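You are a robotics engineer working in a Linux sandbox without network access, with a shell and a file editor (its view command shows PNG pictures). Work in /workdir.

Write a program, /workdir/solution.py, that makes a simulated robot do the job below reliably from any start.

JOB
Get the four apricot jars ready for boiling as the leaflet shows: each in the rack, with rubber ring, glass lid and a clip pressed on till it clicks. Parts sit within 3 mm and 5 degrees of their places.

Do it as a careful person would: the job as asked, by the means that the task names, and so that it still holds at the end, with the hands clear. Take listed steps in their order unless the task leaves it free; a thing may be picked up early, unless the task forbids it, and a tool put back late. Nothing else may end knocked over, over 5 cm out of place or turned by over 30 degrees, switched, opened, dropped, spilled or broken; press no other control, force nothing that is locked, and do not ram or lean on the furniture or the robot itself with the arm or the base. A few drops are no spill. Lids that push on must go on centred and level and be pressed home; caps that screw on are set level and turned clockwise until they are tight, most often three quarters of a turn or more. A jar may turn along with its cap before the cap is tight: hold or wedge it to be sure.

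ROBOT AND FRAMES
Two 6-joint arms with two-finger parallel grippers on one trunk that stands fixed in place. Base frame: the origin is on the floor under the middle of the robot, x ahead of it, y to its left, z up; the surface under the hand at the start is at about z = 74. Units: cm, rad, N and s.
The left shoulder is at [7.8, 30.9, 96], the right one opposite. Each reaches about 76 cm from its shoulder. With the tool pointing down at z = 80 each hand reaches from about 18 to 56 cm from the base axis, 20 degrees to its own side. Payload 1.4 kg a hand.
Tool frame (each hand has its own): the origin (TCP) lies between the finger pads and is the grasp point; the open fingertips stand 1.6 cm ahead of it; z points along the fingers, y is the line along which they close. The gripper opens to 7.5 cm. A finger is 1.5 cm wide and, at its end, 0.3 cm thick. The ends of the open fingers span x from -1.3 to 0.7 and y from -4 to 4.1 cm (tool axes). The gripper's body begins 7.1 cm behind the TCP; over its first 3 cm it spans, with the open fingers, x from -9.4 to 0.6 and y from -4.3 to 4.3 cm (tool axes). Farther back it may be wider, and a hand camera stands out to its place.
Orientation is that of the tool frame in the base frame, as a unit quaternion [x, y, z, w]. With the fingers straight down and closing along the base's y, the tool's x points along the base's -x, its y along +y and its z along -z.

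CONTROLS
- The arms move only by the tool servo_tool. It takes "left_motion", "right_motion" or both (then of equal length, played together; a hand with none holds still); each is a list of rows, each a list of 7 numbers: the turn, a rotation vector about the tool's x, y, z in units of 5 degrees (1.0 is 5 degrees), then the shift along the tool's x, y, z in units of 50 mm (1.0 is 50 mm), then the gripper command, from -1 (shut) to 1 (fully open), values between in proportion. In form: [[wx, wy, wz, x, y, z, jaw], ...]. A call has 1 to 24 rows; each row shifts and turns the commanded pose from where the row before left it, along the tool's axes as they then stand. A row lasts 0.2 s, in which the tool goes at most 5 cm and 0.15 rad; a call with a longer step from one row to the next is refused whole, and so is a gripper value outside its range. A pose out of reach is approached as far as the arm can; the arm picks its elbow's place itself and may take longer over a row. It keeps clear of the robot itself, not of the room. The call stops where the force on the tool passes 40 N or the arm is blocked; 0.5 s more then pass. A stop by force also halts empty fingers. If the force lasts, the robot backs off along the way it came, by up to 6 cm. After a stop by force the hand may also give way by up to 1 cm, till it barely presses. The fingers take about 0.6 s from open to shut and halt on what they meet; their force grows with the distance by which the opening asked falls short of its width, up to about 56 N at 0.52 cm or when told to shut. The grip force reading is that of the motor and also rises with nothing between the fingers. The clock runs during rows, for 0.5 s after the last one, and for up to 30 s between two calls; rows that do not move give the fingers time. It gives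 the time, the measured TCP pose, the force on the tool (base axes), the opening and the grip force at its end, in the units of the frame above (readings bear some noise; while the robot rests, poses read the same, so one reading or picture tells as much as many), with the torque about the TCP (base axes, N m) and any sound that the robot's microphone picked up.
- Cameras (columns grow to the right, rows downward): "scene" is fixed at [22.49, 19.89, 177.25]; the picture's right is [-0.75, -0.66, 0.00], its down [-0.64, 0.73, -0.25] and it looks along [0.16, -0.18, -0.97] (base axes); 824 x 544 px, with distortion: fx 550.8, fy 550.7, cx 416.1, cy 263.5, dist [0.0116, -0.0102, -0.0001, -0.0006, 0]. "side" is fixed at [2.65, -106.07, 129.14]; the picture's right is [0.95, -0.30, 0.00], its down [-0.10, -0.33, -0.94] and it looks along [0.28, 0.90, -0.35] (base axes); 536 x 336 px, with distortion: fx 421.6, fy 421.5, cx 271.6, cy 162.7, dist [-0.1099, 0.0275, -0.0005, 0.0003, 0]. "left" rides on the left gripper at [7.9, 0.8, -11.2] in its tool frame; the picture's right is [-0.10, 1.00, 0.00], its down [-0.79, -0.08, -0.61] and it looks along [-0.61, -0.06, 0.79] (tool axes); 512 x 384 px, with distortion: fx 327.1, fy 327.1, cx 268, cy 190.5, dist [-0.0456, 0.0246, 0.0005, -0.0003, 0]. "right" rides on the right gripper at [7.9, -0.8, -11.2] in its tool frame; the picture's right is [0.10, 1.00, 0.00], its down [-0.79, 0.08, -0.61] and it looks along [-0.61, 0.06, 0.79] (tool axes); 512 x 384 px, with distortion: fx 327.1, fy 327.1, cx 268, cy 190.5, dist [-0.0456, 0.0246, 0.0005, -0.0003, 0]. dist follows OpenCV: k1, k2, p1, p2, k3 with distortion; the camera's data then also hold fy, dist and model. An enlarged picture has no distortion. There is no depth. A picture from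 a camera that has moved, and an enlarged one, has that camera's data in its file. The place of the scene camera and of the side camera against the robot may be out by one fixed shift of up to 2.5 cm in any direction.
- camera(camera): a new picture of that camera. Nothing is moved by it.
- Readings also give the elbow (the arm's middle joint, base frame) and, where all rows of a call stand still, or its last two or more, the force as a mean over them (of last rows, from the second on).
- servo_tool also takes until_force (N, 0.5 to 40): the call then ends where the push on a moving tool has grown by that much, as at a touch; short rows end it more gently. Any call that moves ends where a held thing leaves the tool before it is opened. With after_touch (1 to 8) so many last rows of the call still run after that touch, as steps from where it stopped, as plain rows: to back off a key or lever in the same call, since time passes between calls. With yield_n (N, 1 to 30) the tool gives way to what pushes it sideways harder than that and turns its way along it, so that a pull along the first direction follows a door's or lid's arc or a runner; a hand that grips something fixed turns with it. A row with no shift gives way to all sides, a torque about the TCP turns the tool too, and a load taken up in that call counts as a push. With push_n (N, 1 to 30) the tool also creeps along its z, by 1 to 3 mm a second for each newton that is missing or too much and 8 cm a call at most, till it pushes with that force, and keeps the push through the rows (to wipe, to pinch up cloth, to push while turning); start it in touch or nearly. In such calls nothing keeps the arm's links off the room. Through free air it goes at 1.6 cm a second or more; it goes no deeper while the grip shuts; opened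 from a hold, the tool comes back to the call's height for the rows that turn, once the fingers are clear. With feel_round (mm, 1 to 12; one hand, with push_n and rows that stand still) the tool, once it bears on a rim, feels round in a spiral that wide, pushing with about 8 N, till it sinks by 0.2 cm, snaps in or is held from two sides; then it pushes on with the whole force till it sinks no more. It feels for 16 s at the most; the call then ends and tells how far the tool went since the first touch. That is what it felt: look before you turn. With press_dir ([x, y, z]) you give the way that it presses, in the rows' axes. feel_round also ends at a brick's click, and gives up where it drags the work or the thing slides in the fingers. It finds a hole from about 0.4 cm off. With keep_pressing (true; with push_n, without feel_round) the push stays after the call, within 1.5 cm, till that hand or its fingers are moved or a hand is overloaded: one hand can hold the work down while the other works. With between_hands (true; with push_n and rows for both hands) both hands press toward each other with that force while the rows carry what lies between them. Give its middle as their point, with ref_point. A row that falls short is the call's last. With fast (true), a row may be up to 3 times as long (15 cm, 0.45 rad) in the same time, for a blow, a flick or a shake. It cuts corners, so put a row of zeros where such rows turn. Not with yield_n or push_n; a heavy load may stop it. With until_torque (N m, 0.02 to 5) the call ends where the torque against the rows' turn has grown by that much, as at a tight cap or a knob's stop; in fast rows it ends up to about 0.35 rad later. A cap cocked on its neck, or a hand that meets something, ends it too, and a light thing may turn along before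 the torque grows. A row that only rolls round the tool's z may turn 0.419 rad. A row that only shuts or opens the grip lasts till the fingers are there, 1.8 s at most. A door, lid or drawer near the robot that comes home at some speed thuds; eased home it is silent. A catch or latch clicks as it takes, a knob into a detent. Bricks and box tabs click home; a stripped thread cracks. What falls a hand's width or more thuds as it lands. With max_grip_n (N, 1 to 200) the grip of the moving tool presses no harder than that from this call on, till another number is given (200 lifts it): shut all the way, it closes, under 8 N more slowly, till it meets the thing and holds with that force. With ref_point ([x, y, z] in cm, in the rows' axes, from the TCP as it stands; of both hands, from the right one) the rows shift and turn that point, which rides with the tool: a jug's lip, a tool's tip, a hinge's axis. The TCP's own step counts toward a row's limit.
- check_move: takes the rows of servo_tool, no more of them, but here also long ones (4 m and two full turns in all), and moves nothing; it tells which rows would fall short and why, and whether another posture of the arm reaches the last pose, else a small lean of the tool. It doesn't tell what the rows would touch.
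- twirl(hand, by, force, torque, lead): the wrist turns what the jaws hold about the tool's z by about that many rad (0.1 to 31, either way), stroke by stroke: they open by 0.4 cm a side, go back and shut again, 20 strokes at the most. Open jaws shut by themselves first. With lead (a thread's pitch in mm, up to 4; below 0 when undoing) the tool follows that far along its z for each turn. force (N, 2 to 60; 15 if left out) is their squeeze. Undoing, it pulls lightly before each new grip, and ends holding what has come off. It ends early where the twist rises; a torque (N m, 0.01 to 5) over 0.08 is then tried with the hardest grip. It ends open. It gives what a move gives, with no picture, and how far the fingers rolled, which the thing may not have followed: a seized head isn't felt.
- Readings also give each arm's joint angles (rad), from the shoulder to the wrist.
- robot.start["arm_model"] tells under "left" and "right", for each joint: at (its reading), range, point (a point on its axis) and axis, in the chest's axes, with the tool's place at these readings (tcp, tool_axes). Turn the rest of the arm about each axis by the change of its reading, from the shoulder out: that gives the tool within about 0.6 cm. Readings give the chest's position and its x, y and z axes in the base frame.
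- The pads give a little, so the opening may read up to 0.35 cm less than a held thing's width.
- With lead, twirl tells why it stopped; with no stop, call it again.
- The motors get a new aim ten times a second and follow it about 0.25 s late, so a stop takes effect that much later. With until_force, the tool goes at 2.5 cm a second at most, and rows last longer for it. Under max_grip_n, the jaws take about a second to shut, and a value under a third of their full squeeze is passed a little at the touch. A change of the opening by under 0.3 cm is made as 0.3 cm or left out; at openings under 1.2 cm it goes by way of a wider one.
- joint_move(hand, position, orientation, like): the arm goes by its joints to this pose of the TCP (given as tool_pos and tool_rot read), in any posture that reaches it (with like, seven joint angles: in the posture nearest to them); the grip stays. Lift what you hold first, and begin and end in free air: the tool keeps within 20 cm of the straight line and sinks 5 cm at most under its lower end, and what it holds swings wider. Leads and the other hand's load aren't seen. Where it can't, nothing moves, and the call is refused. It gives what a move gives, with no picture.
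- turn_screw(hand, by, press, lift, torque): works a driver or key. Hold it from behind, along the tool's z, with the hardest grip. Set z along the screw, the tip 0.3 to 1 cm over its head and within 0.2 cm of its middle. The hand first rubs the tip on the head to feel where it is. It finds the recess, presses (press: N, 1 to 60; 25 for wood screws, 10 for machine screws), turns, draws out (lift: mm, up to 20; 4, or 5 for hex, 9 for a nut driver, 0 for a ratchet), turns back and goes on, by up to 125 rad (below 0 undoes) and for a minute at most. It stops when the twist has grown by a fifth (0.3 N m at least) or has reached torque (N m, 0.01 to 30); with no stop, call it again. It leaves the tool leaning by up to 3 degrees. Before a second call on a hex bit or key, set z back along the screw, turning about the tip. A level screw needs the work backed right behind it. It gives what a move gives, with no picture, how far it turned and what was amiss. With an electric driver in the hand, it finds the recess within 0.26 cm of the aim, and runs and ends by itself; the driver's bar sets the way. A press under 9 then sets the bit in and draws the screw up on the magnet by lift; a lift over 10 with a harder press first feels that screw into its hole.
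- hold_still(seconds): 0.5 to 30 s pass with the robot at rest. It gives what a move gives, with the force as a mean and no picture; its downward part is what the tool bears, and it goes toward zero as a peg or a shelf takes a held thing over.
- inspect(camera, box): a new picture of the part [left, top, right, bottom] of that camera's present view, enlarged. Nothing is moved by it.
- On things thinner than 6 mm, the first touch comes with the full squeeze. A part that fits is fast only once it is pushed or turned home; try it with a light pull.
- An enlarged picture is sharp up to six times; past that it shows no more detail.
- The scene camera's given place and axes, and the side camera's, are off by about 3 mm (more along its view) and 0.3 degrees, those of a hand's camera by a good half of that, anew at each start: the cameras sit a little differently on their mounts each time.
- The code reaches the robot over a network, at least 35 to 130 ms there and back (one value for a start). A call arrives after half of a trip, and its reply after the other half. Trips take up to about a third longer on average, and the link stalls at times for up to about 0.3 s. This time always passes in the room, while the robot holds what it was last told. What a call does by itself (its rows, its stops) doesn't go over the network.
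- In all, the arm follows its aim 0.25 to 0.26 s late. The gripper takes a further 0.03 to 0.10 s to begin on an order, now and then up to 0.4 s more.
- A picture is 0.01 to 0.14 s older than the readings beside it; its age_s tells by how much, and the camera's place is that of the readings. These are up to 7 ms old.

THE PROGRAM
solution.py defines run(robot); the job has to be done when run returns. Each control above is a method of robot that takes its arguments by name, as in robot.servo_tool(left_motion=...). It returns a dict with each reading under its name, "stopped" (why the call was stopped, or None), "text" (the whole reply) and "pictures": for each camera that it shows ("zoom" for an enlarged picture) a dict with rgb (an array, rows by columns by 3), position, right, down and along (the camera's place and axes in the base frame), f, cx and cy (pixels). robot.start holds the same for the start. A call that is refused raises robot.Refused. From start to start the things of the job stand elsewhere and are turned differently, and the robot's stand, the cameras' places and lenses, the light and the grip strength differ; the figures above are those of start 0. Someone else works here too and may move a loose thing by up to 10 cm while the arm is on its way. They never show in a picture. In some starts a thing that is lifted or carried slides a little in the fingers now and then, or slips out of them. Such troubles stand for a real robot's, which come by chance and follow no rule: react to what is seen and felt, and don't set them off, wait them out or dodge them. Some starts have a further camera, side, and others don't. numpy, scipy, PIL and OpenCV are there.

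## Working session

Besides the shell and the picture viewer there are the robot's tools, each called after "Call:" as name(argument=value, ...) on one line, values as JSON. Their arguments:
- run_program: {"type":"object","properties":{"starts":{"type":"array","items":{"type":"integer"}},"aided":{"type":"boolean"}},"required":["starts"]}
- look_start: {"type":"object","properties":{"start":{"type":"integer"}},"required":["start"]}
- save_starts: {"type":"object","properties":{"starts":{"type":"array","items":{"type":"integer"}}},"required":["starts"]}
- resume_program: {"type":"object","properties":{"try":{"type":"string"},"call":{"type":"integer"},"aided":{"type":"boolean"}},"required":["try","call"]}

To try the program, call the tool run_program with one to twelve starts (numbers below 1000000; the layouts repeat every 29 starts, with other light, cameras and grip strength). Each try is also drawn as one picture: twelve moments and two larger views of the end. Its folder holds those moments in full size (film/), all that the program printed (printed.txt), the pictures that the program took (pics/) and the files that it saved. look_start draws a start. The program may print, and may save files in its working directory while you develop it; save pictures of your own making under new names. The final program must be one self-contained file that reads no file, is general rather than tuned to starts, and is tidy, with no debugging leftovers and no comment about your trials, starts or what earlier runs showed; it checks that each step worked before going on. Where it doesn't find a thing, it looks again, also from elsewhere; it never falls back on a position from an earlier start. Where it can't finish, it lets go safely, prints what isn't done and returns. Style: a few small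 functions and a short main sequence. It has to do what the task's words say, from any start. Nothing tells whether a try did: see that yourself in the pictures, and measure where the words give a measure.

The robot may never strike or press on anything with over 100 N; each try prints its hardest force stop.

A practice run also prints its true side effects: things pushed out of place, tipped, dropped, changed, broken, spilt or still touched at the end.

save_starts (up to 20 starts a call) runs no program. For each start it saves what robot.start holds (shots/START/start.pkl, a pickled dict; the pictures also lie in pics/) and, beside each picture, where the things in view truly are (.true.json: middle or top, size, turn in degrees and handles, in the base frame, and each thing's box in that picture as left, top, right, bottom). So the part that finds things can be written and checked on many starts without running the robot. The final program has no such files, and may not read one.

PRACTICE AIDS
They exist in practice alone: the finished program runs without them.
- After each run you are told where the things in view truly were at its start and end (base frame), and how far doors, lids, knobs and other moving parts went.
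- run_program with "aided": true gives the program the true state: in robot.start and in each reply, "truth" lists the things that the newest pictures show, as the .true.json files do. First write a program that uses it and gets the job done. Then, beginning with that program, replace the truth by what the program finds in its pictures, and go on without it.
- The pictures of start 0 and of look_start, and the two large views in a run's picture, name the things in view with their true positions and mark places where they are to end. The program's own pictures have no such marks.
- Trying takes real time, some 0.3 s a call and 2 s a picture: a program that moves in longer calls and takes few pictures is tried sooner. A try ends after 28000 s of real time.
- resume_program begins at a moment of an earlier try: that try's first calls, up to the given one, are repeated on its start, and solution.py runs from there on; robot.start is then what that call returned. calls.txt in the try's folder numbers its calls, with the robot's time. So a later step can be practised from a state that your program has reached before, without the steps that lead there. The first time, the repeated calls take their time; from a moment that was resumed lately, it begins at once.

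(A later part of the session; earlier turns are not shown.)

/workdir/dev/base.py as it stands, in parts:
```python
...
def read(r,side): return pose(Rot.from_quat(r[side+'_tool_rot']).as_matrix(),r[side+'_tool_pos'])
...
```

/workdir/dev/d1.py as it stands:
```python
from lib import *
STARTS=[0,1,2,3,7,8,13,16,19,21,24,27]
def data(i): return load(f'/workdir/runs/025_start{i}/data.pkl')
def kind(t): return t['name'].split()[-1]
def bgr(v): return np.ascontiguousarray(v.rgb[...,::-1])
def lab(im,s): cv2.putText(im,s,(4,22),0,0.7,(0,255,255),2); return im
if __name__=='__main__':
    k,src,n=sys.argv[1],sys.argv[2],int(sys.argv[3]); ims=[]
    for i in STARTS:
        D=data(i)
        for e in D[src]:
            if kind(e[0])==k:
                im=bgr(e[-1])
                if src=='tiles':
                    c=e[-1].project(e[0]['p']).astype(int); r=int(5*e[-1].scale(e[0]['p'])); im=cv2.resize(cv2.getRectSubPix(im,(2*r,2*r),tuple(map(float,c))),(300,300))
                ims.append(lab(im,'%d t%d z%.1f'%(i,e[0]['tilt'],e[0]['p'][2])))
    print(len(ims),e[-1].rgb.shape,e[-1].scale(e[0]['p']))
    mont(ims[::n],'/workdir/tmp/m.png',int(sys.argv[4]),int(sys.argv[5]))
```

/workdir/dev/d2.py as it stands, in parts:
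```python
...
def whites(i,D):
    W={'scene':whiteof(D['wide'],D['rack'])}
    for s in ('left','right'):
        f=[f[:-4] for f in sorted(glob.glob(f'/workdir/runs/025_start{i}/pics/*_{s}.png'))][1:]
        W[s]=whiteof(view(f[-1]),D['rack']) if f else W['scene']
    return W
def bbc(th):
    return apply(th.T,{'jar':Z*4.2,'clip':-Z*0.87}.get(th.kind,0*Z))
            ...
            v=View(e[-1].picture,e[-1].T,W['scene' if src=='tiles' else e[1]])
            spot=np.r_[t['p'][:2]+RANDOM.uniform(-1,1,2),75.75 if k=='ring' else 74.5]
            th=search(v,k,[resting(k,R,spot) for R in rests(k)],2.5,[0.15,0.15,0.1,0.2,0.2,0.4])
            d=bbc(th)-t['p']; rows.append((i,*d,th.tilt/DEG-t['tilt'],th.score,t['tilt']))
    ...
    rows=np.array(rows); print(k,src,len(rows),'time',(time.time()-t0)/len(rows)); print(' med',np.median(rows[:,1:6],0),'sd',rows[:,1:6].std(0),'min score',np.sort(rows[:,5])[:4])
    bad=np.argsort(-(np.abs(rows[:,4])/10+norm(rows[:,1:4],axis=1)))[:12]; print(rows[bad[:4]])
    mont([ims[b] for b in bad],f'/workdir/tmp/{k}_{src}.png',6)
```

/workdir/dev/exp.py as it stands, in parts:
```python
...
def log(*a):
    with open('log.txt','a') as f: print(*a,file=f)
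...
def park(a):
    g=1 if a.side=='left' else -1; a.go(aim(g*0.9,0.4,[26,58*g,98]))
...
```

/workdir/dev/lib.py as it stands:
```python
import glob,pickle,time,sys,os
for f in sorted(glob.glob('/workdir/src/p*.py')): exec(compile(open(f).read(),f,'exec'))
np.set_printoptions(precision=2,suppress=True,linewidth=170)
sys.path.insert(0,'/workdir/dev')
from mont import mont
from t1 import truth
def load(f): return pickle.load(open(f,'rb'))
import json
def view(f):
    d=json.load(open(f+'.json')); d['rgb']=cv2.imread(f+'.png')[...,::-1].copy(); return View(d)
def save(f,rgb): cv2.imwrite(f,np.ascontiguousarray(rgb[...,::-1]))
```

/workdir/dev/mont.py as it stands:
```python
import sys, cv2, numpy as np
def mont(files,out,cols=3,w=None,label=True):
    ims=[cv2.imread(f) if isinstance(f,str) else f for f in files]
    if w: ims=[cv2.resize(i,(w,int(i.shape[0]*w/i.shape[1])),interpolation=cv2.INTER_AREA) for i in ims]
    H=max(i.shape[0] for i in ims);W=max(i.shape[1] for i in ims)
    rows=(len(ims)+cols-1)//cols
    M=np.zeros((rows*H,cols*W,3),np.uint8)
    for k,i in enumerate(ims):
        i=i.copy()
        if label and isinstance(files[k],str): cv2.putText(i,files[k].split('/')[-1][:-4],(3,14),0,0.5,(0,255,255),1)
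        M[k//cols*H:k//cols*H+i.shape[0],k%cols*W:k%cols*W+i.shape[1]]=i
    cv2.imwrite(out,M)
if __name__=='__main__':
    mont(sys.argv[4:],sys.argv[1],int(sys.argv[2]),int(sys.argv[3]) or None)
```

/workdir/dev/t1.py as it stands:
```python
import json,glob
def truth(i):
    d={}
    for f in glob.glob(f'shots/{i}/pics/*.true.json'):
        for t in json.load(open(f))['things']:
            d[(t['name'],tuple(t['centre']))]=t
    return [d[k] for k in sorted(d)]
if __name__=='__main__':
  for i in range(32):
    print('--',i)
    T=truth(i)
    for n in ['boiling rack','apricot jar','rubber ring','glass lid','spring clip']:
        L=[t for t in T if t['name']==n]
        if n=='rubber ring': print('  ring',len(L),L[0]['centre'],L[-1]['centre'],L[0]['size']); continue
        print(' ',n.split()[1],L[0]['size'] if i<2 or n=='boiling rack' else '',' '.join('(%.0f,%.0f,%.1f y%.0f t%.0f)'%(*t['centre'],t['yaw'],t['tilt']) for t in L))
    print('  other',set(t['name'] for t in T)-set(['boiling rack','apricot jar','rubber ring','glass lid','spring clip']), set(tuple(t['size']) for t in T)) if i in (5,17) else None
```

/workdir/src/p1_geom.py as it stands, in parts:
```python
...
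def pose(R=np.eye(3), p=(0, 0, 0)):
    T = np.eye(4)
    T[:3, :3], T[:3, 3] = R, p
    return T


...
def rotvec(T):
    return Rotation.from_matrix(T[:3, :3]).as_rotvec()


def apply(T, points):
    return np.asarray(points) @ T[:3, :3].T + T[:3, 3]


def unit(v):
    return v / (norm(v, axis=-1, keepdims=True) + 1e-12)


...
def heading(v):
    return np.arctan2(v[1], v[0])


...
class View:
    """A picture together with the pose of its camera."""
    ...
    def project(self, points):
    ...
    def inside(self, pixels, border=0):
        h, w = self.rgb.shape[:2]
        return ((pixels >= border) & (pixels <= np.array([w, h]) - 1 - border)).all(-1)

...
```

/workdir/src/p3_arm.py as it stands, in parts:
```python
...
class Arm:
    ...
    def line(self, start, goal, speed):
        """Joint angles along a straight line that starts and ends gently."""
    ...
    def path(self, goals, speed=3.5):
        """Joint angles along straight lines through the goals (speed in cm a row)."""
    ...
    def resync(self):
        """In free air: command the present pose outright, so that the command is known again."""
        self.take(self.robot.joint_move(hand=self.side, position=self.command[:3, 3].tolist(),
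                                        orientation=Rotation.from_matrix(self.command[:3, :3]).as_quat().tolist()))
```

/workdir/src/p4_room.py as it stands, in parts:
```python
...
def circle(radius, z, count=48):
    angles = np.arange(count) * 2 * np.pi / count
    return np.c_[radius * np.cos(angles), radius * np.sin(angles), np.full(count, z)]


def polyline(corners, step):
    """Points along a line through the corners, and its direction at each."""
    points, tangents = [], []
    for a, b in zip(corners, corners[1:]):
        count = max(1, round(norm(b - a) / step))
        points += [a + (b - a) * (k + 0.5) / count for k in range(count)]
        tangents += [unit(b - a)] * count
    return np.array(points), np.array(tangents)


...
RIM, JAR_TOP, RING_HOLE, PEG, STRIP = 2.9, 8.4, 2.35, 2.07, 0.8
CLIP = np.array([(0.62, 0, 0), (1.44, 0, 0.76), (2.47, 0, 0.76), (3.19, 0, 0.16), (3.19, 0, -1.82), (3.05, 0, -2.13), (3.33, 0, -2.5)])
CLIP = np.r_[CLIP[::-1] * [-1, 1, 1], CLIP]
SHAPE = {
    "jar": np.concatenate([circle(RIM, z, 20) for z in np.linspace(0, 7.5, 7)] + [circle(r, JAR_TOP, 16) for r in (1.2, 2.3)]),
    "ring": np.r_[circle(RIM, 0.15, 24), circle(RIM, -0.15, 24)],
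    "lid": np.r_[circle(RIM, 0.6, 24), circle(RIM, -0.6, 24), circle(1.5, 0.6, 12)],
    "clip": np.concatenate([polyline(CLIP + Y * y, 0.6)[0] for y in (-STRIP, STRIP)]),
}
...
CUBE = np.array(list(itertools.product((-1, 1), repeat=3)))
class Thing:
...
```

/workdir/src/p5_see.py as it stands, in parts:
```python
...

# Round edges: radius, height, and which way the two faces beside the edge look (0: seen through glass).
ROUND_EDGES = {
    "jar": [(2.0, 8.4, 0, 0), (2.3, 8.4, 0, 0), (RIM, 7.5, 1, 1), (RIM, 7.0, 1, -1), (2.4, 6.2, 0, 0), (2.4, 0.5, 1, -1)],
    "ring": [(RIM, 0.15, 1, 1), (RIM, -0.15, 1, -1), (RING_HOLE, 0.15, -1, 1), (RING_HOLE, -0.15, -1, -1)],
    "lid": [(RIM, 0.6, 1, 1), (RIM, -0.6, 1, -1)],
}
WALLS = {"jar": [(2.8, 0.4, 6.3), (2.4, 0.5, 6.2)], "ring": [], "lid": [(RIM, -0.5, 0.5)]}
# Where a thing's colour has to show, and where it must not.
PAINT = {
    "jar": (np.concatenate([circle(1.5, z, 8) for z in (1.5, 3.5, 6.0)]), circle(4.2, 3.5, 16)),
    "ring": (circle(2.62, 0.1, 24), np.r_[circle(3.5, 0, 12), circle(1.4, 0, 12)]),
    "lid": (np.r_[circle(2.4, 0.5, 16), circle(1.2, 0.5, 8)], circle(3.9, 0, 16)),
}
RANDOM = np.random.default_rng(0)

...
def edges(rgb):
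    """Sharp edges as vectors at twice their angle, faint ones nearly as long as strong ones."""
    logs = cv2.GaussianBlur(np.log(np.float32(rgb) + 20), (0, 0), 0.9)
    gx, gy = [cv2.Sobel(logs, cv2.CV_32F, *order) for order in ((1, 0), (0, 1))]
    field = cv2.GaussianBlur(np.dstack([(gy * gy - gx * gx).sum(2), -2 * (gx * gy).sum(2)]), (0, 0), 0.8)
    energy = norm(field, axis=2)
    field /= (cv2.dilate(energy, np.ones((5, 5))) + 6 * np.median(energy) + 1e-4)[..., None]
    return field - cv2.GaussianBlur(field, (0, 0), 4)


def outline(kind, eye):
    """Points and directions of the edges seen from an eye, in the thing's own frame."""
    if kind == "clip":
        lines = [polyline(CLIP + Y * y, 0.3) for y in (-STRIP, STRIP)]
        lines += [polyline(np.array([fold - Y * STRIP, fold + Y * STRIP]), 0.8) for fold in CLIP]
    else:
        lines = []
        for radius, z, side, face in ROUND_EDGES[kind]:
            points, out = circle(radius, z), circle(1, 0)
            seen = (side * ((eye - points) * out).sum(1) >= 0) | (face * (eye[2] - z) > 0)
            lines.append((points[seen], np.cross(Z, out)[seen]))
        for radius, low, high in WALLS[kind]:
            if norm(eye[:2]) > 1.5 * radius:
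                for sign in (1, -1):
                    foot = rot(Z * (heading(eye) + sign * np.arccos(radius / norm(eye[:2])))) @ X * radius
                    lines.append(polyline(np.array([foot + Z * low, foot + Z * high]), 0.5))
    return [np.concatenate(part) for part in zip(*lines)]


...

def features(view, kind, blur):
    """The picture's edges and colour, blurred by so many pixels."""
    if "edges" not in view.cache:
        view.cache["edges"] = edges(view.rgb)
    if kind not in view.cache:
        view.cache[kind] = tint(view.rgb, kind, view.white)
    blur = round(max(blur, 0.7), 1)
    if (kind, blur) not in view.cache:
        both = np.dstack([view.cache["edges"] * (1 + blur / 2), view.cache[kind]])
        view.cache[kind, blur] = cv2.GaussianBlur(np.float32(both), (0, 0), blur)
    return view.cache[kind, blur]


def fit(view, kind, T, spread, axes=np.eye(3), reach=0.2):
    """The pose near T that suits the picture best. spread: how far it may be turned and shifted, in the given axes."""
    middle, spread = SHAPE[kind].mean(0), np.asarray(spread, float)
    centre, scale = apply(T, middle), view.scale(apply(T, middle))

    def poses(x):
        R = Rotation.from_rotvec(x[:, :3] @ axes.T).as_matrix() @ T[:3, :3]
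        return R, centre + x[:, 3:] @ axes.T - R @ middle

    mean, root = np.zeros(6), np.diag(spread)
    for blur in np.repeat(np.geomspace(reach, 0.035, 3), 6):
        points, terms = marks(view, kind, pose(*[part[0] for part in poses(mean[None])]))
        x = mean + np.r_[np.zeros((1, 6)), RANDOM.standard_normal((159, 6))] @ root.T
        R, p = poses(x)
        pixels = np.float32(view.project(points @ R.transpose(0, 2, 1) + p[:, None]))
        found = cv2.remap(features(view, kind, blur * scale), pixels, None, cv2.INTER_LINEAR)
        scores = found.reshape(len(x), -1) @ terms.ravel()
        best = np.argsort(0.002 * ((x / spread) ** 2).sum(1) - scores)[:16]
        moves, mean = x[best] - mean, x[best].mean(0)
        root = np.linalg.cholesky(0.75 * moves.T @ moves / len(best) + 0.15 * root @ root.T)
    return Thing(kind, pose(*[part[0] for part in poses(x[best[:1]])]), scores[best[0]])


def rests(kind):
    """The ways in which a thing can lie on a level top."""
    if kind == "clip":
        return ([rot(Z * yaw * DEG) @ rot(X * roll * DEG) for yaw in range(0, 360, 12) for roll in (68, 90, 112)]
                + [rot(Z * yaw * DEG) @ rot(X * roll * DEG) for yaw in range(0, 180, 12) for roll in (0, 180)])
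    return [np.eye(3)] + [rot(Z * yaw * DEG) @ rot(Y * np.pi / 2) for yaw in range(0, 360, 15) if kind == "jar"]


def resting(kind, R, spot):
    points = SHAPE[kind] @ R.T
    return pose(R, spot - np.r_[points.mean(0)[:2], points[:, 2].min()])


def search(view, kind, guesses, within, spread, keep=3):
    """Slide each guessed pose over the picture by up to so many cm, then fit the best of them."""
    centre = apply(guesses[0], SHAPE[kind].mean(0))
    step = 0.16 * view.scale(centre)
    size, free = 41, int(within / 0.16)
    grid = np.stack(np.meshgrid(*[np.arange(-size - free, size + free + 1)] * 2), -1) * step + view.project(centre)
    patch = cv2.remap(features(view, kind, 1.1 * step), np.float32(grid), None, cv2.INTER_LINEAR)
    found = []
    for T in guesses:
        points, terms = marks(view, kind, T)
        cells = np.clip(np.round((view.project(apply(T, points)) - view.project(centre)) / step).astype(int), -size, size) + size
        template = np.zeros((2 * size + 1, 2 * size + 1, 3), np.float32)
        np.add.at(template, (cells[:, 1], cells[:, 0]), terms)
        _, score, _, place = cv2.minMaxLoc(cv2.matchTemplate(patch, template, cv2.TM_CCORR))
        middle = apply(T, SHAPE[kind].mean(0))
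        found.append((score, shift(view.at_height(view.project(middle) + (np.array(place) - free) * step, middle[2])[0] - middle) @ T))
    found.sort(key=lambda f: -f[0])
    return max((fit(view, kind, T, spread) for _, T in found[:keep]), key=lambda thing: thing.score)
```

View /workdir/tmp/m.png

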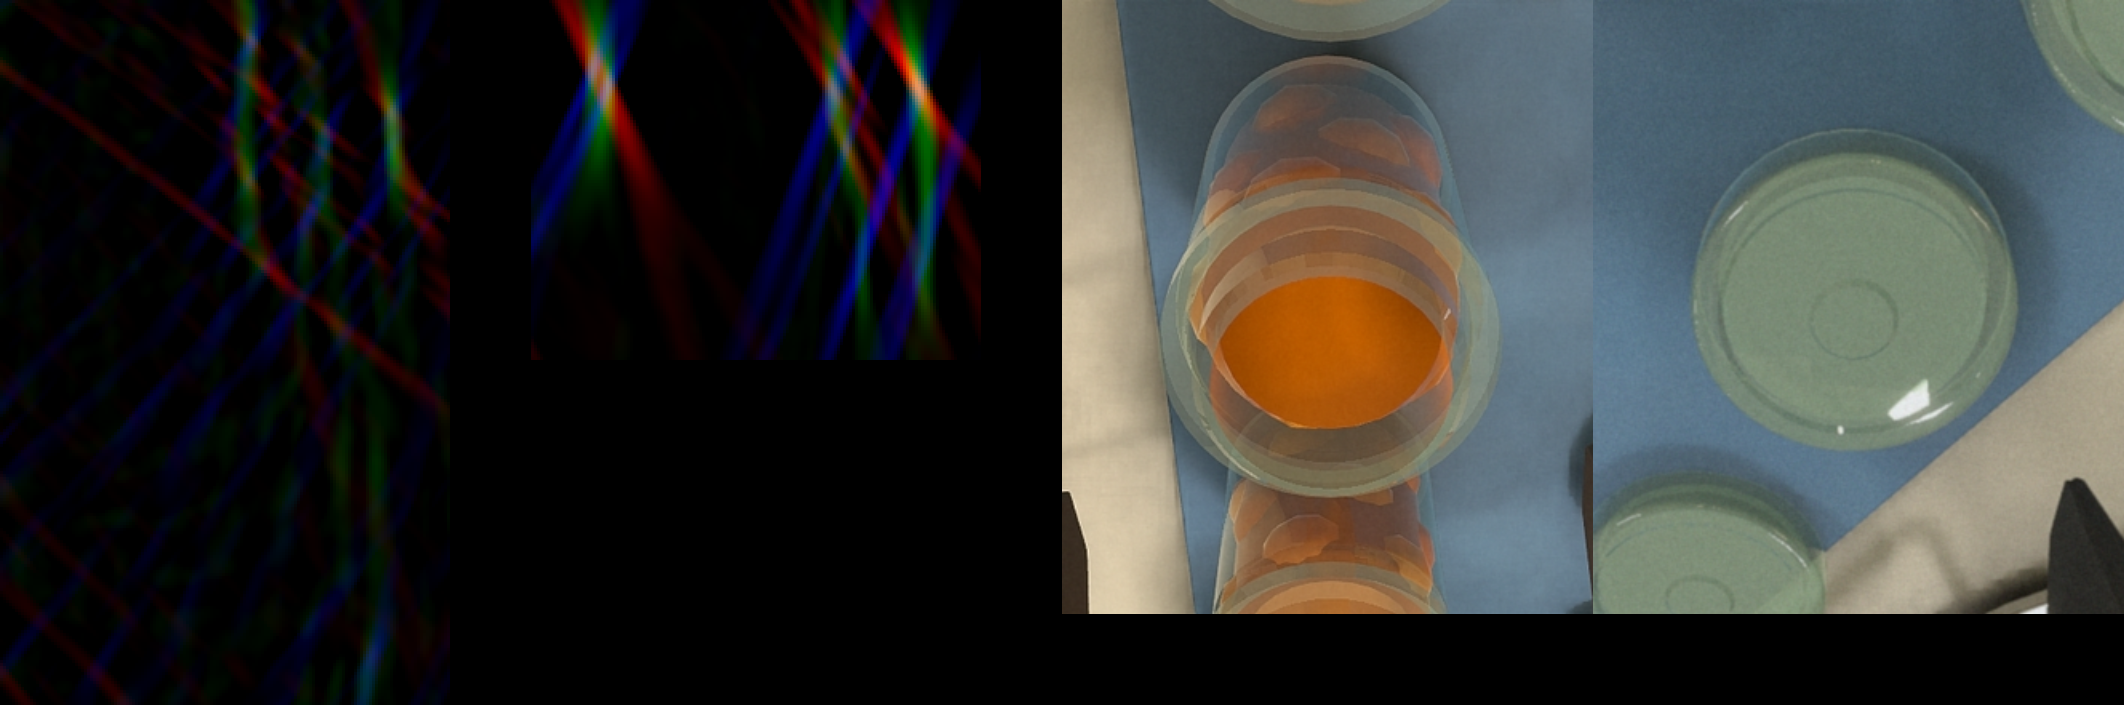

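```bash
cd /workdir; python - <<'EOF'
s=open('src/p5_see.py').read()
a=s.index('# Round edges'); b=s.index('RANDOM =')
s=s[:a]+'''# Round edges: radius, height, and which way the two faces beside the edge look (0: seen through glass).
ROUND_EDGES = {
    "jar": [(1.96, 8.4, 0, 0), (1.96, 6.5, 0, 0), (RIM, 7.5, 1, 1), (RIM, 7.0, 1, -1), (2.4, 6.2, 1, 0), (2.8, 0.1, 1, -1)],
    "ring": [(RIM, 0.15, 1, 1), (RIM, -0.15, 1, -1), (RING_HOLE, 0.15, -1, 1), (RING_HOLE, -0.15, -1, -1)],
    "lid": [(RIM, 0.6, 1, 1), (RIM, -0.6, 1, -1), (2.3, 0.6, 0, 0), (2.4, 0.2, 0, 0), (0.78, 0.65, 0, 0)],
}
WALLS = {"jar": [(2.8, 0.4, 6.3), (2.4, 0.5, 6.2)], "ring": [], "lid": [(RIM, -0.5, 0.5)]}
# Cylinders (radius, low, high) whose outlines run just inside and just outside a thing's colour.
PAINT = {"jar": [(2.0, 1.0, 5.8), (2.9, -0.1, 6.8)], "ring": [(2.62, 0.05, 0.1), (3.25, -0.2, 0.2)],
         "lid": [(2.5, 0.3, 0.6), (3.3, -0.6, 0.6)]}
EDGE_LENGTH = {"jar": 60, "ring": 50, "lid": 50, "clip": 30}
'''+s[b:]
a=s.index('def outline'); b=s.index('def features')
s=s[:a]+'''def arc(eye, radius, z, side, face, rule=np.logical_or):
    points, out = circle(radius, z, int(14 * radius) + 4), circle(1, 0, int(14 * radius) + 4)
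    seen = rule(side * ((eye - points) * out).sum(1) >= 0, face * (eye[2] - z) > 0)
    return points[seen], np.cross(Z, out[seen]) * 2 * np.pi * radius / len(points)


def flanks(eye, radius, low, high):
    """The two straight lines in the outline of a cylinder."""
    if norm(eye[:2]) < 1.2 * radius:
        return []
    feet = [rot(Z * (heading(eye) + sign * np.arccos(radius / norm(eye[:2])))) @ X * radius for sign in (1, -1)]
    return [polyline([foot + Z * low, foot + Z * high], 0.45) for foot in feet]


def outline(kind, eye):
    """Short pieces (middles and spans) of the edges seen from an eye, in the thing's own frame."""
    if kind == "clip":
        return CLIP_EDGES
    lines = [arc(eye, *edge) for edge in ROUND_EDGES[kind]] + [line for wall in WALLS[kind] for line in flanks(eye, *wall)]
    return [np.concatenate(part) for part in zip(*lines)]


def marks(view, kind, T):
    """Points of a thing at T with what the picture should hold there: two edge terms and the colour."""
    eye = apply(inv(T), view.T[:3, 3])
    points, spans = outline(kind, eye)
    flat, ends = [view.project(apply(T, p)) @ [1, 1j] / view.scale(T[:3, 3]) for p in (points, points + spans)]
    length, way = np.abs(ends - flat), np.exp(1j * np.angle(ends - flat))
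    apart = np.complex64((flat - flat[:, None]) / way[:, None])
    overlap = np.exp(-0.5 * ((apart.real / 0.3) ** 2 + (apart.imag / 0.1) ** 2)) @ length / (0.3 * np.sqrt(2 * np.pi))
    terms = way ** 2 * length / np.maximum(overlap, 1) / EDGE_LENGTH[kind]
    terms = np.c_[terms.real, terms.imag, np.zeros(len(terms))]
    for (radius, low, high), weight in zip(PAINT.get(kind, ()), (0.25, -0.2)):
        lines = [arc(eye, radius, z, 1, face, np.logical_xor) for z, face in ((low, -1), (high, 1))] + flanks(eye, radius, low, high)
        paint = np.concatenate([line[0] for line in lines])
        points, terms = np.r_[points, paint], np.r_[terms, np.tile(Z * weight / len(paint), (len(paint), 1))]
    return points, np.float32(terms)


'''+s[b:]
s=s.replace('RANDOM =','''CLIP_EDGES = [np.concatenate(part) for part in zip(*[polyline(CLIP + Y * y, 0.35) for y in (-STRIP, STRIP)],
                                                   *[polyline([fold - Y * STRIP, fold + Y * STRIP], 0.55) for fold in CLIP])]
RANDOM =''')
a=s.index('def fit('); b=s.index('def rests')
s=s[:a]+'''def fit(view, kind, T, spread, axes=np.eye(3), blurs=(0.12, 0.07, 0.035)):
    """The pose near T that suits the picture best. spread: how far it may be turned and shifted, in the given axes."""
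    middle, spread = SHAPE[kind].mean(0), np.asarray(spread, float)
    centre, scale = apply(T, middle), view.scale(apply(T, middle))

    def poses(x):
        R = Rotation.from_rotvec(x[:, :3] @ axes.T).as_matrix() @ T[:3, :3]
        return R, centre + x[:, 3:] @ axes.T - R @ middle

    def rate(x, points, terms, blur):
        R, p = poses(x)
        pixels = np.float32(view.project(points @ R.transpose(0, 2, 1) + p[:, None]))
        found = cv2.remap(features(view, kind, blur * scale), pixels, None, cv2.INTER_LINEAR)
        return found.reshape(len(x), -1) @ terms.ravel() - 0.004 * ((x / spread) ** 2).sum(1)

    mean, root, found = np.zeros(6), np.diag(np.minimum(spread, [0.06] * 3 + [0.2] * 3)), T
    for blur in blurs:
        model = marks(view, kind, found)
        for _ in range(5):
            x = mean + np.r_[np.zeros((1, 6)), RANDOM.standard_normal((99, 6))] @ root.T
            best = x[np.argsort(-rate(x, *model, blur))[:10]]
            moves, mean = best - mean, best.mean(0)
            root = np.linalg.cholesky(0.7 * moves.T @ moves / len(best) + 0.22 * root @ root.T)
        found = pose(*[part[0] for part in poses(mean[None])])
    return Thing(kind, found, rate(mean[None], *marks(view, kind, found), blurs[-1])[0])


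'''+s[b:]
s=s.replace('''    return max((fit(view, kind, T, spread) for _, T in found[:keep]), key=lambda thing: thing.score)''','''    rough = sorted((fit(view, kind, T, spread, blurs=(0.12, 0.07)) for _, T in found[:keep]), key=lambda thing: -thing.score)
    return max((fit(view, kind, thing.T, spread, blurs=(0.06, 0.035)) for thing in rough[:2]), key=lambda thing: thing.score)''').replace('keep=3','keep=8')
s=s.replace('''    return [np.eye(3)] + [rot(Z * yaw * DEG) @ rot(Y * np.pi / 2) for yaw in range(0, 360, 15) if kind == "jar"]''','''    leaning = [rot(axis * 13 * DEG) for axis in circle(1, 0, 8)]
    return [np.eye(3)] + leaning + [rot(axis * np.pi / 2) for axis in circle(1, 0, 30) if kind == "jar"]''')
open('src/p5_see.py','w').write(s)
s=open('src/p4_room.py').read()
s=s.replace('''    """Points along a line through the corners, and its direction at each."""
    points, tangents = [], []''','''    """Middles and spans of short pieces of a line through the corners."""
    points, spans = [], []''').replace("tangents += [unit(b - a)] * count","spans += [(b - a) / count] * count").replace("np.array(tangents)","np.array(spans)")
open('src/p4_room.py','w').write(s)
s=open('dev/d2.py').read()
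s=s.replace("            spot=","            if not v.inside(v.project(t['p']+CUBE*2.2)).all() or (i,k,src)==(19,'jar','hand'): continue\n            spot=").replace('[0.15,0.15,0.1,0.2,0.2,0.4]','[0.1,0.1,0.1,0.4,0.4,0.5]')
open('dev/d2.py','w').write(s)
EOF
export OMP_NUM_THREADS=1; for k in clip jar lid; do python dev/d2.py $k hand > tmp/o1 & python dev/d2.py $k tiles > tmp/o2; wait; cat tmp/o1 tmp/o2; done
```

```text
clip hand 34 time 0.39879048571867104
 med [ 0.05 -0.14 -0.43  0.08  0.34] sd [0.51 0.46 0.4  4.47 0.08] min score [0.11 0.16 0.19 0.27]
[[ 19.     1.45  -0.52   1.23  25.67   0.11  90.  ]
 [  7.     1.64   0.65  -0.61  -1.41   0.28  90.  ]
 [  7.     1.49   0.44  -0.46   0.9    0.27  90.  ]
 [ 19.    -0.32  -1.53  -0.06  -0.68   0.46 174.  ]]
clip tiles 36 time 0.4107479651769002
 med [-0.05 -0.14 -0.31 -0.28  0.27] sd [ 0.7   0.52  0.64 30.24  0.09] min score [0.12 0.13 0.15 0.15]
[[  13.     -1.28    0.37    0.47 -105.02    0.13  109.  ]
 [  27.     -2.1     0.51    0.58  -91.25    0.16   93.  ]
 [  27.     -2.76   -1.32    0.59   80.19    0.2    90.  ]
 [   2.      0.37   -0.33    0.7   -89.02    0.15   94.  ]]
jar hand 37 time 0.3510080285974451
 med [-0.07  0.12 -0.12  0.49  0.45] sd [0.1  0.09 0.07 0.25 0.03] min score [0.35 0.38 0.38 0.4 ]
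[[24.   -0.1   0.43 -0.03  1.13  0.47  0.  ]
 [13.   -0.15  0.28 -0.18  0.66  0.49  0.  ]
 [ 3.    0.03  0.14 -0.33  0.43  0.44  0.  ]
 [13.   -0.18  0.17 -0.22  0.59  0.45  0.  ]]
jar tiles 48 time 0.3638868182897568
 med [ 0.14  0.05 -0.47  0.57  0.42] sd [ 0.2   0.22  0.29 13.19  0.08] min score [0.1  0.24 0.31 0.33]
[[24.    0.8  -1.03 -1.41 90.47  0.1   0.  ]
 [13.    0.78  0.57 -0.61 13.98  0.37  0.  ]
 [ 0.    0.79  0.45  0.01 15.35  0.36  0.  ]
 [ 8.    0.45  0.55 -0.47 13.94  0.4   0.  ]]
lid hand 35 time 0.1977933202471052
 med [-0.    0.06 -0.42  0.59  0.45] sd [0.5  0.56 0.19 0.87 0.06] min score [0.27 0.32 0.33 0.35]
[[ 0.    0.34  1.94  0.34 -2.75  0.44 11.  ]
 [ 7.    1.71  0.53 -0.4   0.38  0.37  0.  ]
 [ 7.    1.28  0.8  -0.37  0.93  0.39  0.  ]
 [ 7.    1.28  0.79 -0.3   0.81  0.37  0.  ]]
lid tiles 48 time 0.24073024094104767
 med [ 0.13 -0.16 -0.87  0.96  0.36] sd [0.17 0.15 0.38 2.   0.05] min score [0.29 0.3  0.3  0.31]
[[16.    0.4  -0.31 -1.28  1.22  0.35  0.  ]
 [16.    0.32 -0.31 -1.22  1.52  0.32  0.  ]
 [ 7.    0.11 -0.12 -1.    3.93  0.31  0.  ]
 [ 2.    0.47 -0.23 -1.22  0.76  0.41  0.  ]]
```

```bash
cd /workdir; python - <<'EOF'
s=open('src/p5_see.py').read()
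s=s.replace('''    mean, root, found = np.zeros(6), np.diag(np.minimum(spread, [0.06] * 3 + [0.2] * 3)), T
    for blur in blurs:
        model = marks(view, kind, found)
''','''    mean, found, ray = np.zeros(6), T, unit(centre - view.T[:3, 3]) @ axes
    for blur in blurs:
        model, weight = marks(view, kind, found), np.diag(1 / spread ** 2 + np.repeat([(1.8 / blur) ** 2, 0.05], 3))
        weight[3:, 3:] += (np.eye(3) - np.outer(ray, ray) * (1 - (3.5 * scale / view.f) ** 2)) / (1.5 * blur) ** 2
        root = np.linalg.cholesky(inv(weight))
''')
open('src/p5_see.py','w').write(s)
EOF
cat > dev/d4.py <<'EOF'
from d2 import *
for k in sys.argv[1:]:
  rows=[]
  for i in STARTS:
    D=data(i); W=whites(i,D)
    for e in D['hand']:
        t=e[0]
        if kind(t)!=k or t['tilt'] not in (0,90): continue
        v=View(e[-1].picture,e[-1].T,W[e[1]])
        if not v.inside(v.project(t['p']+CUBE*2.2)).all() or (i,k)==(19,'jar'): continue
        r=[]
        R0=[rot(Z*t['yaw']*DEG)@rot(X*t['tilt']*DEG)]
        for dz in (-0.6,0.6):
            th=search(v,k,[resting(k,R,np.r_[t['p'][:2],t['foot_top_z'][0]+dz]) for R in R0],2.5,[0.1,0.1,0.1,0.4,0.4,0.5])
            r+=[bbc(th)[2]-t['p'][2],th.score]
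        rows.append([i,*r])
  rows=np.array(rows); print(k,'med',np.median(rows,0),'diff',np.sort(np.abs(rows[:,1]-rows[:,3]))[[len(rows)//2,-4,-3,-2,-1]])
EOF
export OMP_NUM_THREADS=1; python dev/d4.py clip jar > tmp/o1 & python dev/d4.py lid ring > tmp/o2; wait; cat tmp/o1 tmp/o2; python -c "
import cv2,numpy as np
cv2.imwrite('tmp/m.png',np.vstack([cv2.imread('tmp/'+f+'.png')[:n] for f,n in (('jar_tiles',300),('clip_tiles',600))]))"
```

```text
clip med [14.5  -0.35  0.33 -0.35  0.32] diff [0.02 0.03 0.04 0.04 0.38]
jar med [10.5  -0.12  0.44 -0.12  0.44] diff [0.01 0.03 0.03 0.03 0.03]
lid med [ 8.   -0.44  0.45 -0.44  0.45] diff [0.01 0.05 0.56 0.81 1.32]
ring med [10.5  -0.    0.37 -0.    0.37] diff [0.01 0.02 0.03 0.04 1.13]
```

View /workdir/tmp/m.png

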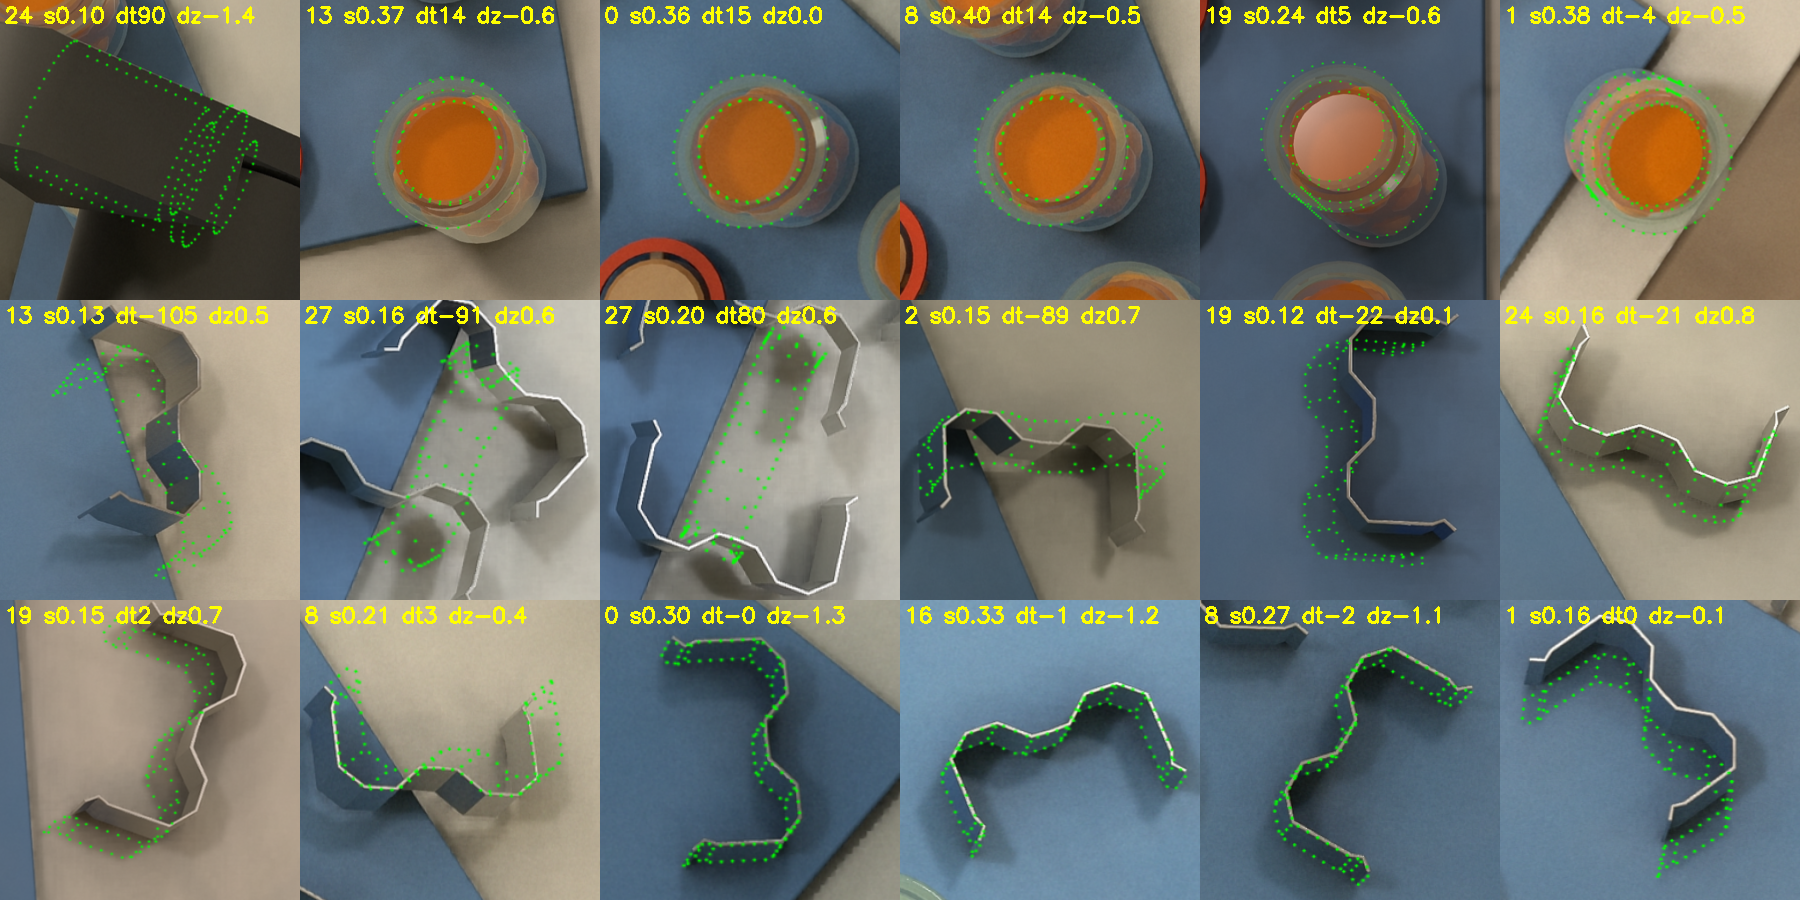

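```bash
cd /workdir; python - <<'EOF'
s=open('src/p5_see.py').read()
s=s.replace('''    field /= (cv2.dilate(energy, np.ones((5, 5))) + 6 * np.median(energy) + 1e-4)[..., None]
    return field - cv2.GaussianBlur(field, (0, 0), 4)
''','''    floor = 4 * np.median(energy) + 1e-4
    strength = np.sqrt(energy)
    crest = np.maximum(strength - cv2.GaussianBlur(cv2.erode(strength, np.ones((7, 7))), (0, 0), 2) - 0.5 * np.sqrt(floor), 0)
    return field * (crest / (cv2.dilate(strength, np.ones((5, 5))) + np.sqrt(floor)) * 1.3 / (energy + 1e-9))[..., None]
''')
s=s.replace('''        both = np.dstack([view.cache["edges"] * (1 + blur / 2), view.cache[kind]])
        view.cache[kind, blur] = cv2.GaussianBlur(np.float32(both), (0, 0), blur)
''','''        both = cv2.GaussianBlur(np.float32(np.dstack([view.cache["edges"], view.cache[kind]])), (0, 0), blur)
        both[..., :2] = (both[..., :2] - 0.7 * cv2.blur(both[..., :2], (int(3 * blur + 6) * 2 + 1,) * 2)) * (1 + blur / 4)
        view.cache[kind, blur] = both
''')
open('src/p5_see.py','w').write(s)
s=open('dev/d2.py').read()
s=s.replace("75.75 if k=='ring' else 74.5]","t['foot_top_z'][0]+RANDOM.uniform(-0.3,0.3)]").replace('0.4,0.4,0.5]',"0.4,0.4,0.5 if src=='hand' else 0.15]").replace("or (i,k,src)==(19,'jar','hand')","or (i,k,src)==(19,'jar','hand') or (i==24 and t['p'][0]<25 and t['p'][1]>20 and src=='tiles')")
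s=s.replace("bad=np.argsort(-(np.abs(rows[:,4])/10+norm(rows[:,1:4],axis=1)))[:12]; print(rows[bad[:4]])","e=np.abs(rows[:,4])/10+(norm(rows[:,1:4],axis=1) if src=='tiles' else 0); bad=np.argsort(-e)[:12]; print(rows[bad[:3]])")
open('dev/d2.py','w').write(s)
EOF
export OMP_NUM_THREADS=1; for k in clip jar lid ring; do python dev/d2.py $k hand > tmp/o1 & python dev/d2.py $k tiles > tmp/o2; wait; cat tmp/o1 tmp/o2; done
```

```text
clip hand 34 time 0.4680414971183328
 med [ 0.06 -0.13 -0.44  0.01  0.53] sd [0.51 0.5  0.23 0.99 0.09] min score [0.37 0.41 0.42 0.43]
[[ 0.    0.13  0.23 -0.29  2.14  0.66 90.  ]
 [24.    0.12  0.07 -0.56 -2.01  0.43 90.  ]
 [ 2.   -0.05 -0.08 -0.31  1.9   0.57  0.  ]]
clip tiles 36 time 0.49239426851272583
 med [-0.   -0.08 -0.3  -0.13  0.49] sd [0.17 0.12 0.24 0.76 0.11] min score [0.37 0.37 0.39 0.39]
[[ 8.    0.5  -0.4  -1.1   0.33  0.64 85.  ]
 [ 1.   -0.04 -0.37 -0.79 -0.18  0.55 98.  ]
 [21.    0.44 -0.12 -0.53  1.25  0.64 74.  ]]
jar hand 37 time 0.4306552990062817
 med [-0.06  0.12 -0.13  0.51  0.57] sd [0.1  0.09 0.07 0.24 0.06] min score [0.41 0.47 0.47 0.47]
[[24.   -0.09  0.43 -0.05  1.13  0.58  0.  ]
 [24.    0.02  0.2  -0.13  0.97  0.67  0.  ]
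 [24.   -0.01  0.28 -0.09  0.91  0.6   0.  ]]
jar tiles 47 time 0.49410345706533876
 med [ 0.05  0.03 -0.07  0.6   0.55] sd [0.14 0.09 0.3  0.97 0.06] min score [0.42 0.43 0.47 0.47]
[[ 0.    0.51  0.19 -1.24  4.35  0.42 89.  ]
 [13.    0.48  0.04 -0.87 -0.13  0.6  11.  ]
 [ 1.   -0.2   0.04 -0.4  -3.74  0.47 13.  ]]
lid hand 35 time 0.25757077762058805
 med [ 0.    0.06 -0.43  0.58  0.56] sd [0.5  0.56 0.19 0.87 0.09] min score [0.35 0.37 0.38 0.4 ]
[[ 0.    0.34  1.95  0.33 -2.62  0.57 11.  ]
 [ 0.    0.11  1.18 -0.03  2.53  0.62  0.  ]
 [ 0.   -0.56  0.83 -0.5   2.33  0.6   0.  ]]
lid tiles 48 time 0.305861031015714
 med [-0.01  0.02 -0.17  2.24  0.45] sd [0.13 0.1  0.27 1.91 0.08] min score [0.35 0.35 0.36 0.37]
[[ 0.    0.02 -0.17 -0.91 -5.63  0.44 11.  ]
 [13.    0.3  -0.32 -1.03  0.49  0.58 10.  ]
 [24.    0.27 -0.21 -0.91  0.42  0.56  9.  ]]
ring hand 44 time 0.22547156702388416
 med [-0.16  0.27  0.01  0.69  0.54] sd [0.28 0.16 0.23 0.43 0.04] min score [0.48 0.48 0.49 0.5 ]
[[ 8.    1.39  0.81  1.27  2.5   0.55  0.  ]
 [24.   -0.31  0.6   0.12  1.99  0.56  0.  ]
 [24.   -0.22  0.51  0.04  1.62  0.54  0.  ]]
ring tiles 47 time 0.2739561212823746
 med [-0.02 -0.01  0.08  0.47  0.66] sd [0.11 0.08 0.21 1.7  0.07] min score [0.24 0.6  0.61 0.61]
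[[ 3.   -0.02 -0.03  0.77 11.51  0.65  0.  ]
 [27.   -0.18 -0.27  0.48  0.9   0.64  0.  ]
 [ 0.    0.14  0.17 -0.18  3.26  0.66  0.  ]]
```

```bash
cd /workdir; for i in 0 7 19; do grep -v "^left [1-5]" runs/025_start$i/log.txt; done; cat > solution.py <<'EOF'
import sys; sys.path.insert(0,'/workdir/dev')
from exp import *
def run(robot):
    a=Arm(robot,'left'); b=Arm(robot,'right'); a.resync(); b.resync(); park(b); a.go(aim(0,0.0,(40,25,90)))
    def short(*Ts):
        rows=[]; c=a.command
        for T in Ts:
            s=inv(c)@T; c=T; rows.append([float(v) for v in (*rotvec(s)/(5*DEG),*s[:3,3]/5,1)])
        r=robot.check_move(left_motion=rows); return r.get('left hand would fall short')
    for y in (5,45):
      for lean,z in ((0,60),(0,66),(0,70),(0,74),(0,78),(0,82),(0,86),(0.4,76),(0.4,82)):
        lo,hi=14,34; why=None
        for _ in range(5):
            x=(lo+hi)/2; s=short(aim(0,lean,(40,y,z)),aim(0,lean,(x,y,z)))
            if s: lo=x; why=s
            else: hi=x
        log(y,lean,z,'tcp x',hi,'cam',apply(aim(0,lean,(hi,y,z)),a.mount[:3,3]),str(why)[:110])
EOF
```

```text
rack [43.42 10.76 74.9 ] 85.86689111990198 -94.0 [-1.68  1.06  0.  ]
left 0 98 [-1.57  1.4  -0.1 ] [ 0.35 -1.52 -1.32]
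skip right 0
right 1 85 [-2.71 -0.77 -2.65] [-5.08  7.09  0.63]
right 2 98 [-1.53  1.22  2.23] [-3.31 -2.73  1.06]
right 3 96 [ 0.45 -0.1  -1.98] [ 1.35 -0.13 -1.  ]
right 4 108 [1.58 0.51 0.37] [ 0.76 -1.4  -0.79]
right 5 63 [-0.59 -0.59  0.68] [ 0.18  0.18 -0.27]
no pose jar [58.52 30.86 85.3 ]
no pose lid [ 65.02 -12.04  80.1 ]
rack [50.21 16.51 74.9 ] 89.7873567917741 -90.0 [-1.19 -0.59  0.  ]
skip left 0
skip right 0
skip right 1
skip right 2
right 3 51 [0.36 0.01 0.11] [ 0.27 -0.74  0.25]
skip right 4
skip right 5
rack [57.32 26.76 74.9 ] 87.81560014154104 -92.0 [0.72 1.46 0.  ]
skip left 0
skip right 0
skip right 1
skip right 2
skip right 3
skip right 4
skip right 5
no pose lid [67.42  2.56 80.7 ]
```

Call:
run_program(starts=[27], aided=true)

```text
start 27: the program ran to its end; ended at 15 s after 94 calls; force stops 0; side effects: none; picture: runs/026_start27/film.png
truly, at the start (base frame, cm): boiling rack middle [39.0, 13.3, 76.4], turned -95.0 degrees; apricot jar middle [23.8, 33.7, 79.0], turned -90.0 degrees; rubber ring middle [23.8, 43.5, 75.9], turned -90.0 degrees; glass lid middle [20.9, -0.8, 75.1], turned -47.0 degrees; apricot jar middle [31.6, 33.7, 79.0], turned -90.0 degrees; rubber ring middle [31.6, 43.5, 75.9], turned -90.0 degrees; glass lid middle [31.6, -5.5, 75.4], turned -90.0 degrees; apricot jar middle [39.4, 33.7, 79.0], turned -90.0 degrees; rubber ring middle [39.4, 43.5, 75.9], turned -90.0 degrees; glass lid middle [39.4, -5.5, 75.4], turned -90.0 degrees; apricot jar middle [47.2, 33.7, 79.0], turned -90.0 degrees; rubber ring middle [47.2, 43.5, 75.9], turned -90.0 degrees; glass lid middle [54.7, -5.7, 74.6], turned -171.0 degrees; spring clip middle [44.2, -17.7, 75.6], turned -101.0 degrees; spring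 clip middle [32.2, -20.1, 75.6], turned 99.0 degrees; spring clip middle [37.3, -21.7, 75.4], turned 71.0 degrees
truly, at the end (base frame, cm): boiling rack middle [39.0, 13.3, 76.4], turned -95.0 degrees; apricot jar middle [23.8, 33.7, 79.0], turned -90.0 degrees; rubber ring middle [23.8, 43.5, 75.9], turned -90.0 degrees; glass lid middle [20.9, -0.8, 75.1], turned -47.0 degrees; apricot jar middle [31.6, 33.7, 79.0], turned -90.0 degrees; rubber ring middle [31.6, 43.5, 75.9], turned -90.0 degrees; glass lid middle [31.6, -5.5, 75.4], turned -90.0 degrees; apricot jar middle [39.4, 33.7, 79.0], turned -90.0 degrees; rubber ring middle [39.4, 43.5, 75.9], turned -90.0 degrees; glass lid middle [39.4, -5.5, 75.4], turned -90.0 degrees; apricot jar middle [47.2, 33.7, 79.0], turned -90.0 degrees; rubber ring middle [47.2, 43.5, 75.9], turned -90.0 degrees; glass lid middle [54.7, -5.7, 74.6], turned -171.0 degrees; spring clip middle [44.2, -17.7, 75.6], turned -101.0 degrees; spring clip middle [32.2, -20.1, 75.6], turned 99.0 degrees; spring clip middle [37.3, -21.7, 75.4], turned 71.0 degrees
```

```bash
cd /workdir; d=$(ls -dt runs/* | head -1); cat $d/log.txt; cat > dev/b1.py <<'EOF'
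from lib import *
ims=[]
for i in (0,5,1,3):
    s=load(f'/workdir/shots/{i}/start.pkl')
    if 'side' not in s['pictures']: continue
    v=View(s['pictures']['side']); im=cv2.resize(np.ascontiguousarray(v.rgb[...,::-1]),None,fx=1.6,fy=1.6)
    for z,c in ((80,(0,0,255)),(85,(0,255,0)),(90,(255,0,0))):
        for y in range(-50,51,10):
            cv2.circle(im,tuple(int(q*1.6) for q in v.project(np.array([15.5,y,z]))),2,c,-1)
    ims.append(im)
mont(ims[:2],'/workdir/tmp/m.png',2)
EOF
python dev/b1.py
```

```text
5 0 60 tcp x 17.75 cam [ 9.8   5.8  71.19] row 2 (row 2: the arm would meet the robot's body; short by 0.6 cm and 0.0 rad; no clear posture reaches the l
5 0 66 tcp x 25.25 cam [17.3   5.8  77.19] row 2 (row 2: the arm would meet the robot's body; short by 0.6 cm and 0.0 rad; no clear posture reaches the l
5 0 70 tcp x 26.5 cam [18.55  5.8  81.19] row 2 (row 2: the arm would meet the robot's body; short by 0.9 cm and 0.0 rad; no clear posture reaches the l
5 0 74 tcp x 26.5 cam [18.55  5.8  85.19] row 2 (row 2: the arm would meet the robot's body; short by 0.4 cm and 0.0 rad; no clear posture reaches the l
5 0 78 tcp x 17.125 cam [ 9.18  5.8  89.19] row 2 (row 2: the arm would meet the robot's body; short by 0.6 cm and 0.0 rad; no clear posture reaches the l
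5 0 82 tcp x 17.125 cam [ 9.18  5.8  93.19] row 2 (row 2: the arm would meet the robot's body; short by 0.6 cm and 0.0 rad; no clear posture reaches the l
5 0 86 tcp x 17.125 cam [ 9.18  5.8  97.19] row 2 (row 2: the arm would meet the robot's body; short by 0.6 cm and 0.0 rad; no clear posture reaches the l
5 0.4 76 tcp x 30.875 cam [19.2   5.8  83.21] row 2 (row 2: the arm would meet the robot's body; short by 0.5 cm and 0.0 rad; no clear posture reaches the l
5 0.4 82 tcp x 19.0 cam [ 7.32  5.8  89.21] row 2 (row 2: the arm would meet the robot's body; short by 0.4 cm and 0.0 rad; no clear posture reaches the l
45 0 60 tcp x 15.875 cam [ 7.93 45.8  71.19] row 2 (row 2: the arm would meet the robot's body; short by 0.6 cm and 0.0 rad; no clear posture reaches the l
45 0 66 tcp x 14.625 cam [ 6.68 45.8  77.19] None
45 0 70 tcp x 14.625 cam [ 6.68 45.8  81.19] None
45 0 74 tcp x 17.125 cam [ 9.18 45.8  85.19] row 2 (row 2: the arm would meet the robot's body; short by 0.6 cm and 0.0 rad; no clear posture reaches the l
45 0 78 tcp x 17.125 cam [ 9.18 45.8  89.19] row 2 (row 2: the arm would meet the robot's body; short by 0.6 cm and 0.0 rad; no clear posture reaches the l
45 0 82 tcp x 17.125 cam [ 9.18 45.8  93.19] row 2 (row 2: the arm would meet the robot's body; short by 0.6 cm and 0.0 rad; no clear posture reaches the l
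45 0 86 tcp x 17.125 cam [ 9.18 45.8  97.19] row 2 (row 2: the arm would meet the robot's body; short by 0.6 cm and 0.0 rad; no clear posture reaches the l
45 0.4 76 tcp x 20.25 cam [ 8.57 45.8  83.21] row 2 (row 2: the arm would meet the robot's body; short by 0.5 cm and 0.0 rad; no clear posture reaches the l
45 0.4 82 tcp x 19.0 cam [ 7.32 45.8  89.21] row 2 (row 2: the arm would meet the robot's body; short by 0.4 cm and 0.0 rad; no clear posture reaches the l
```

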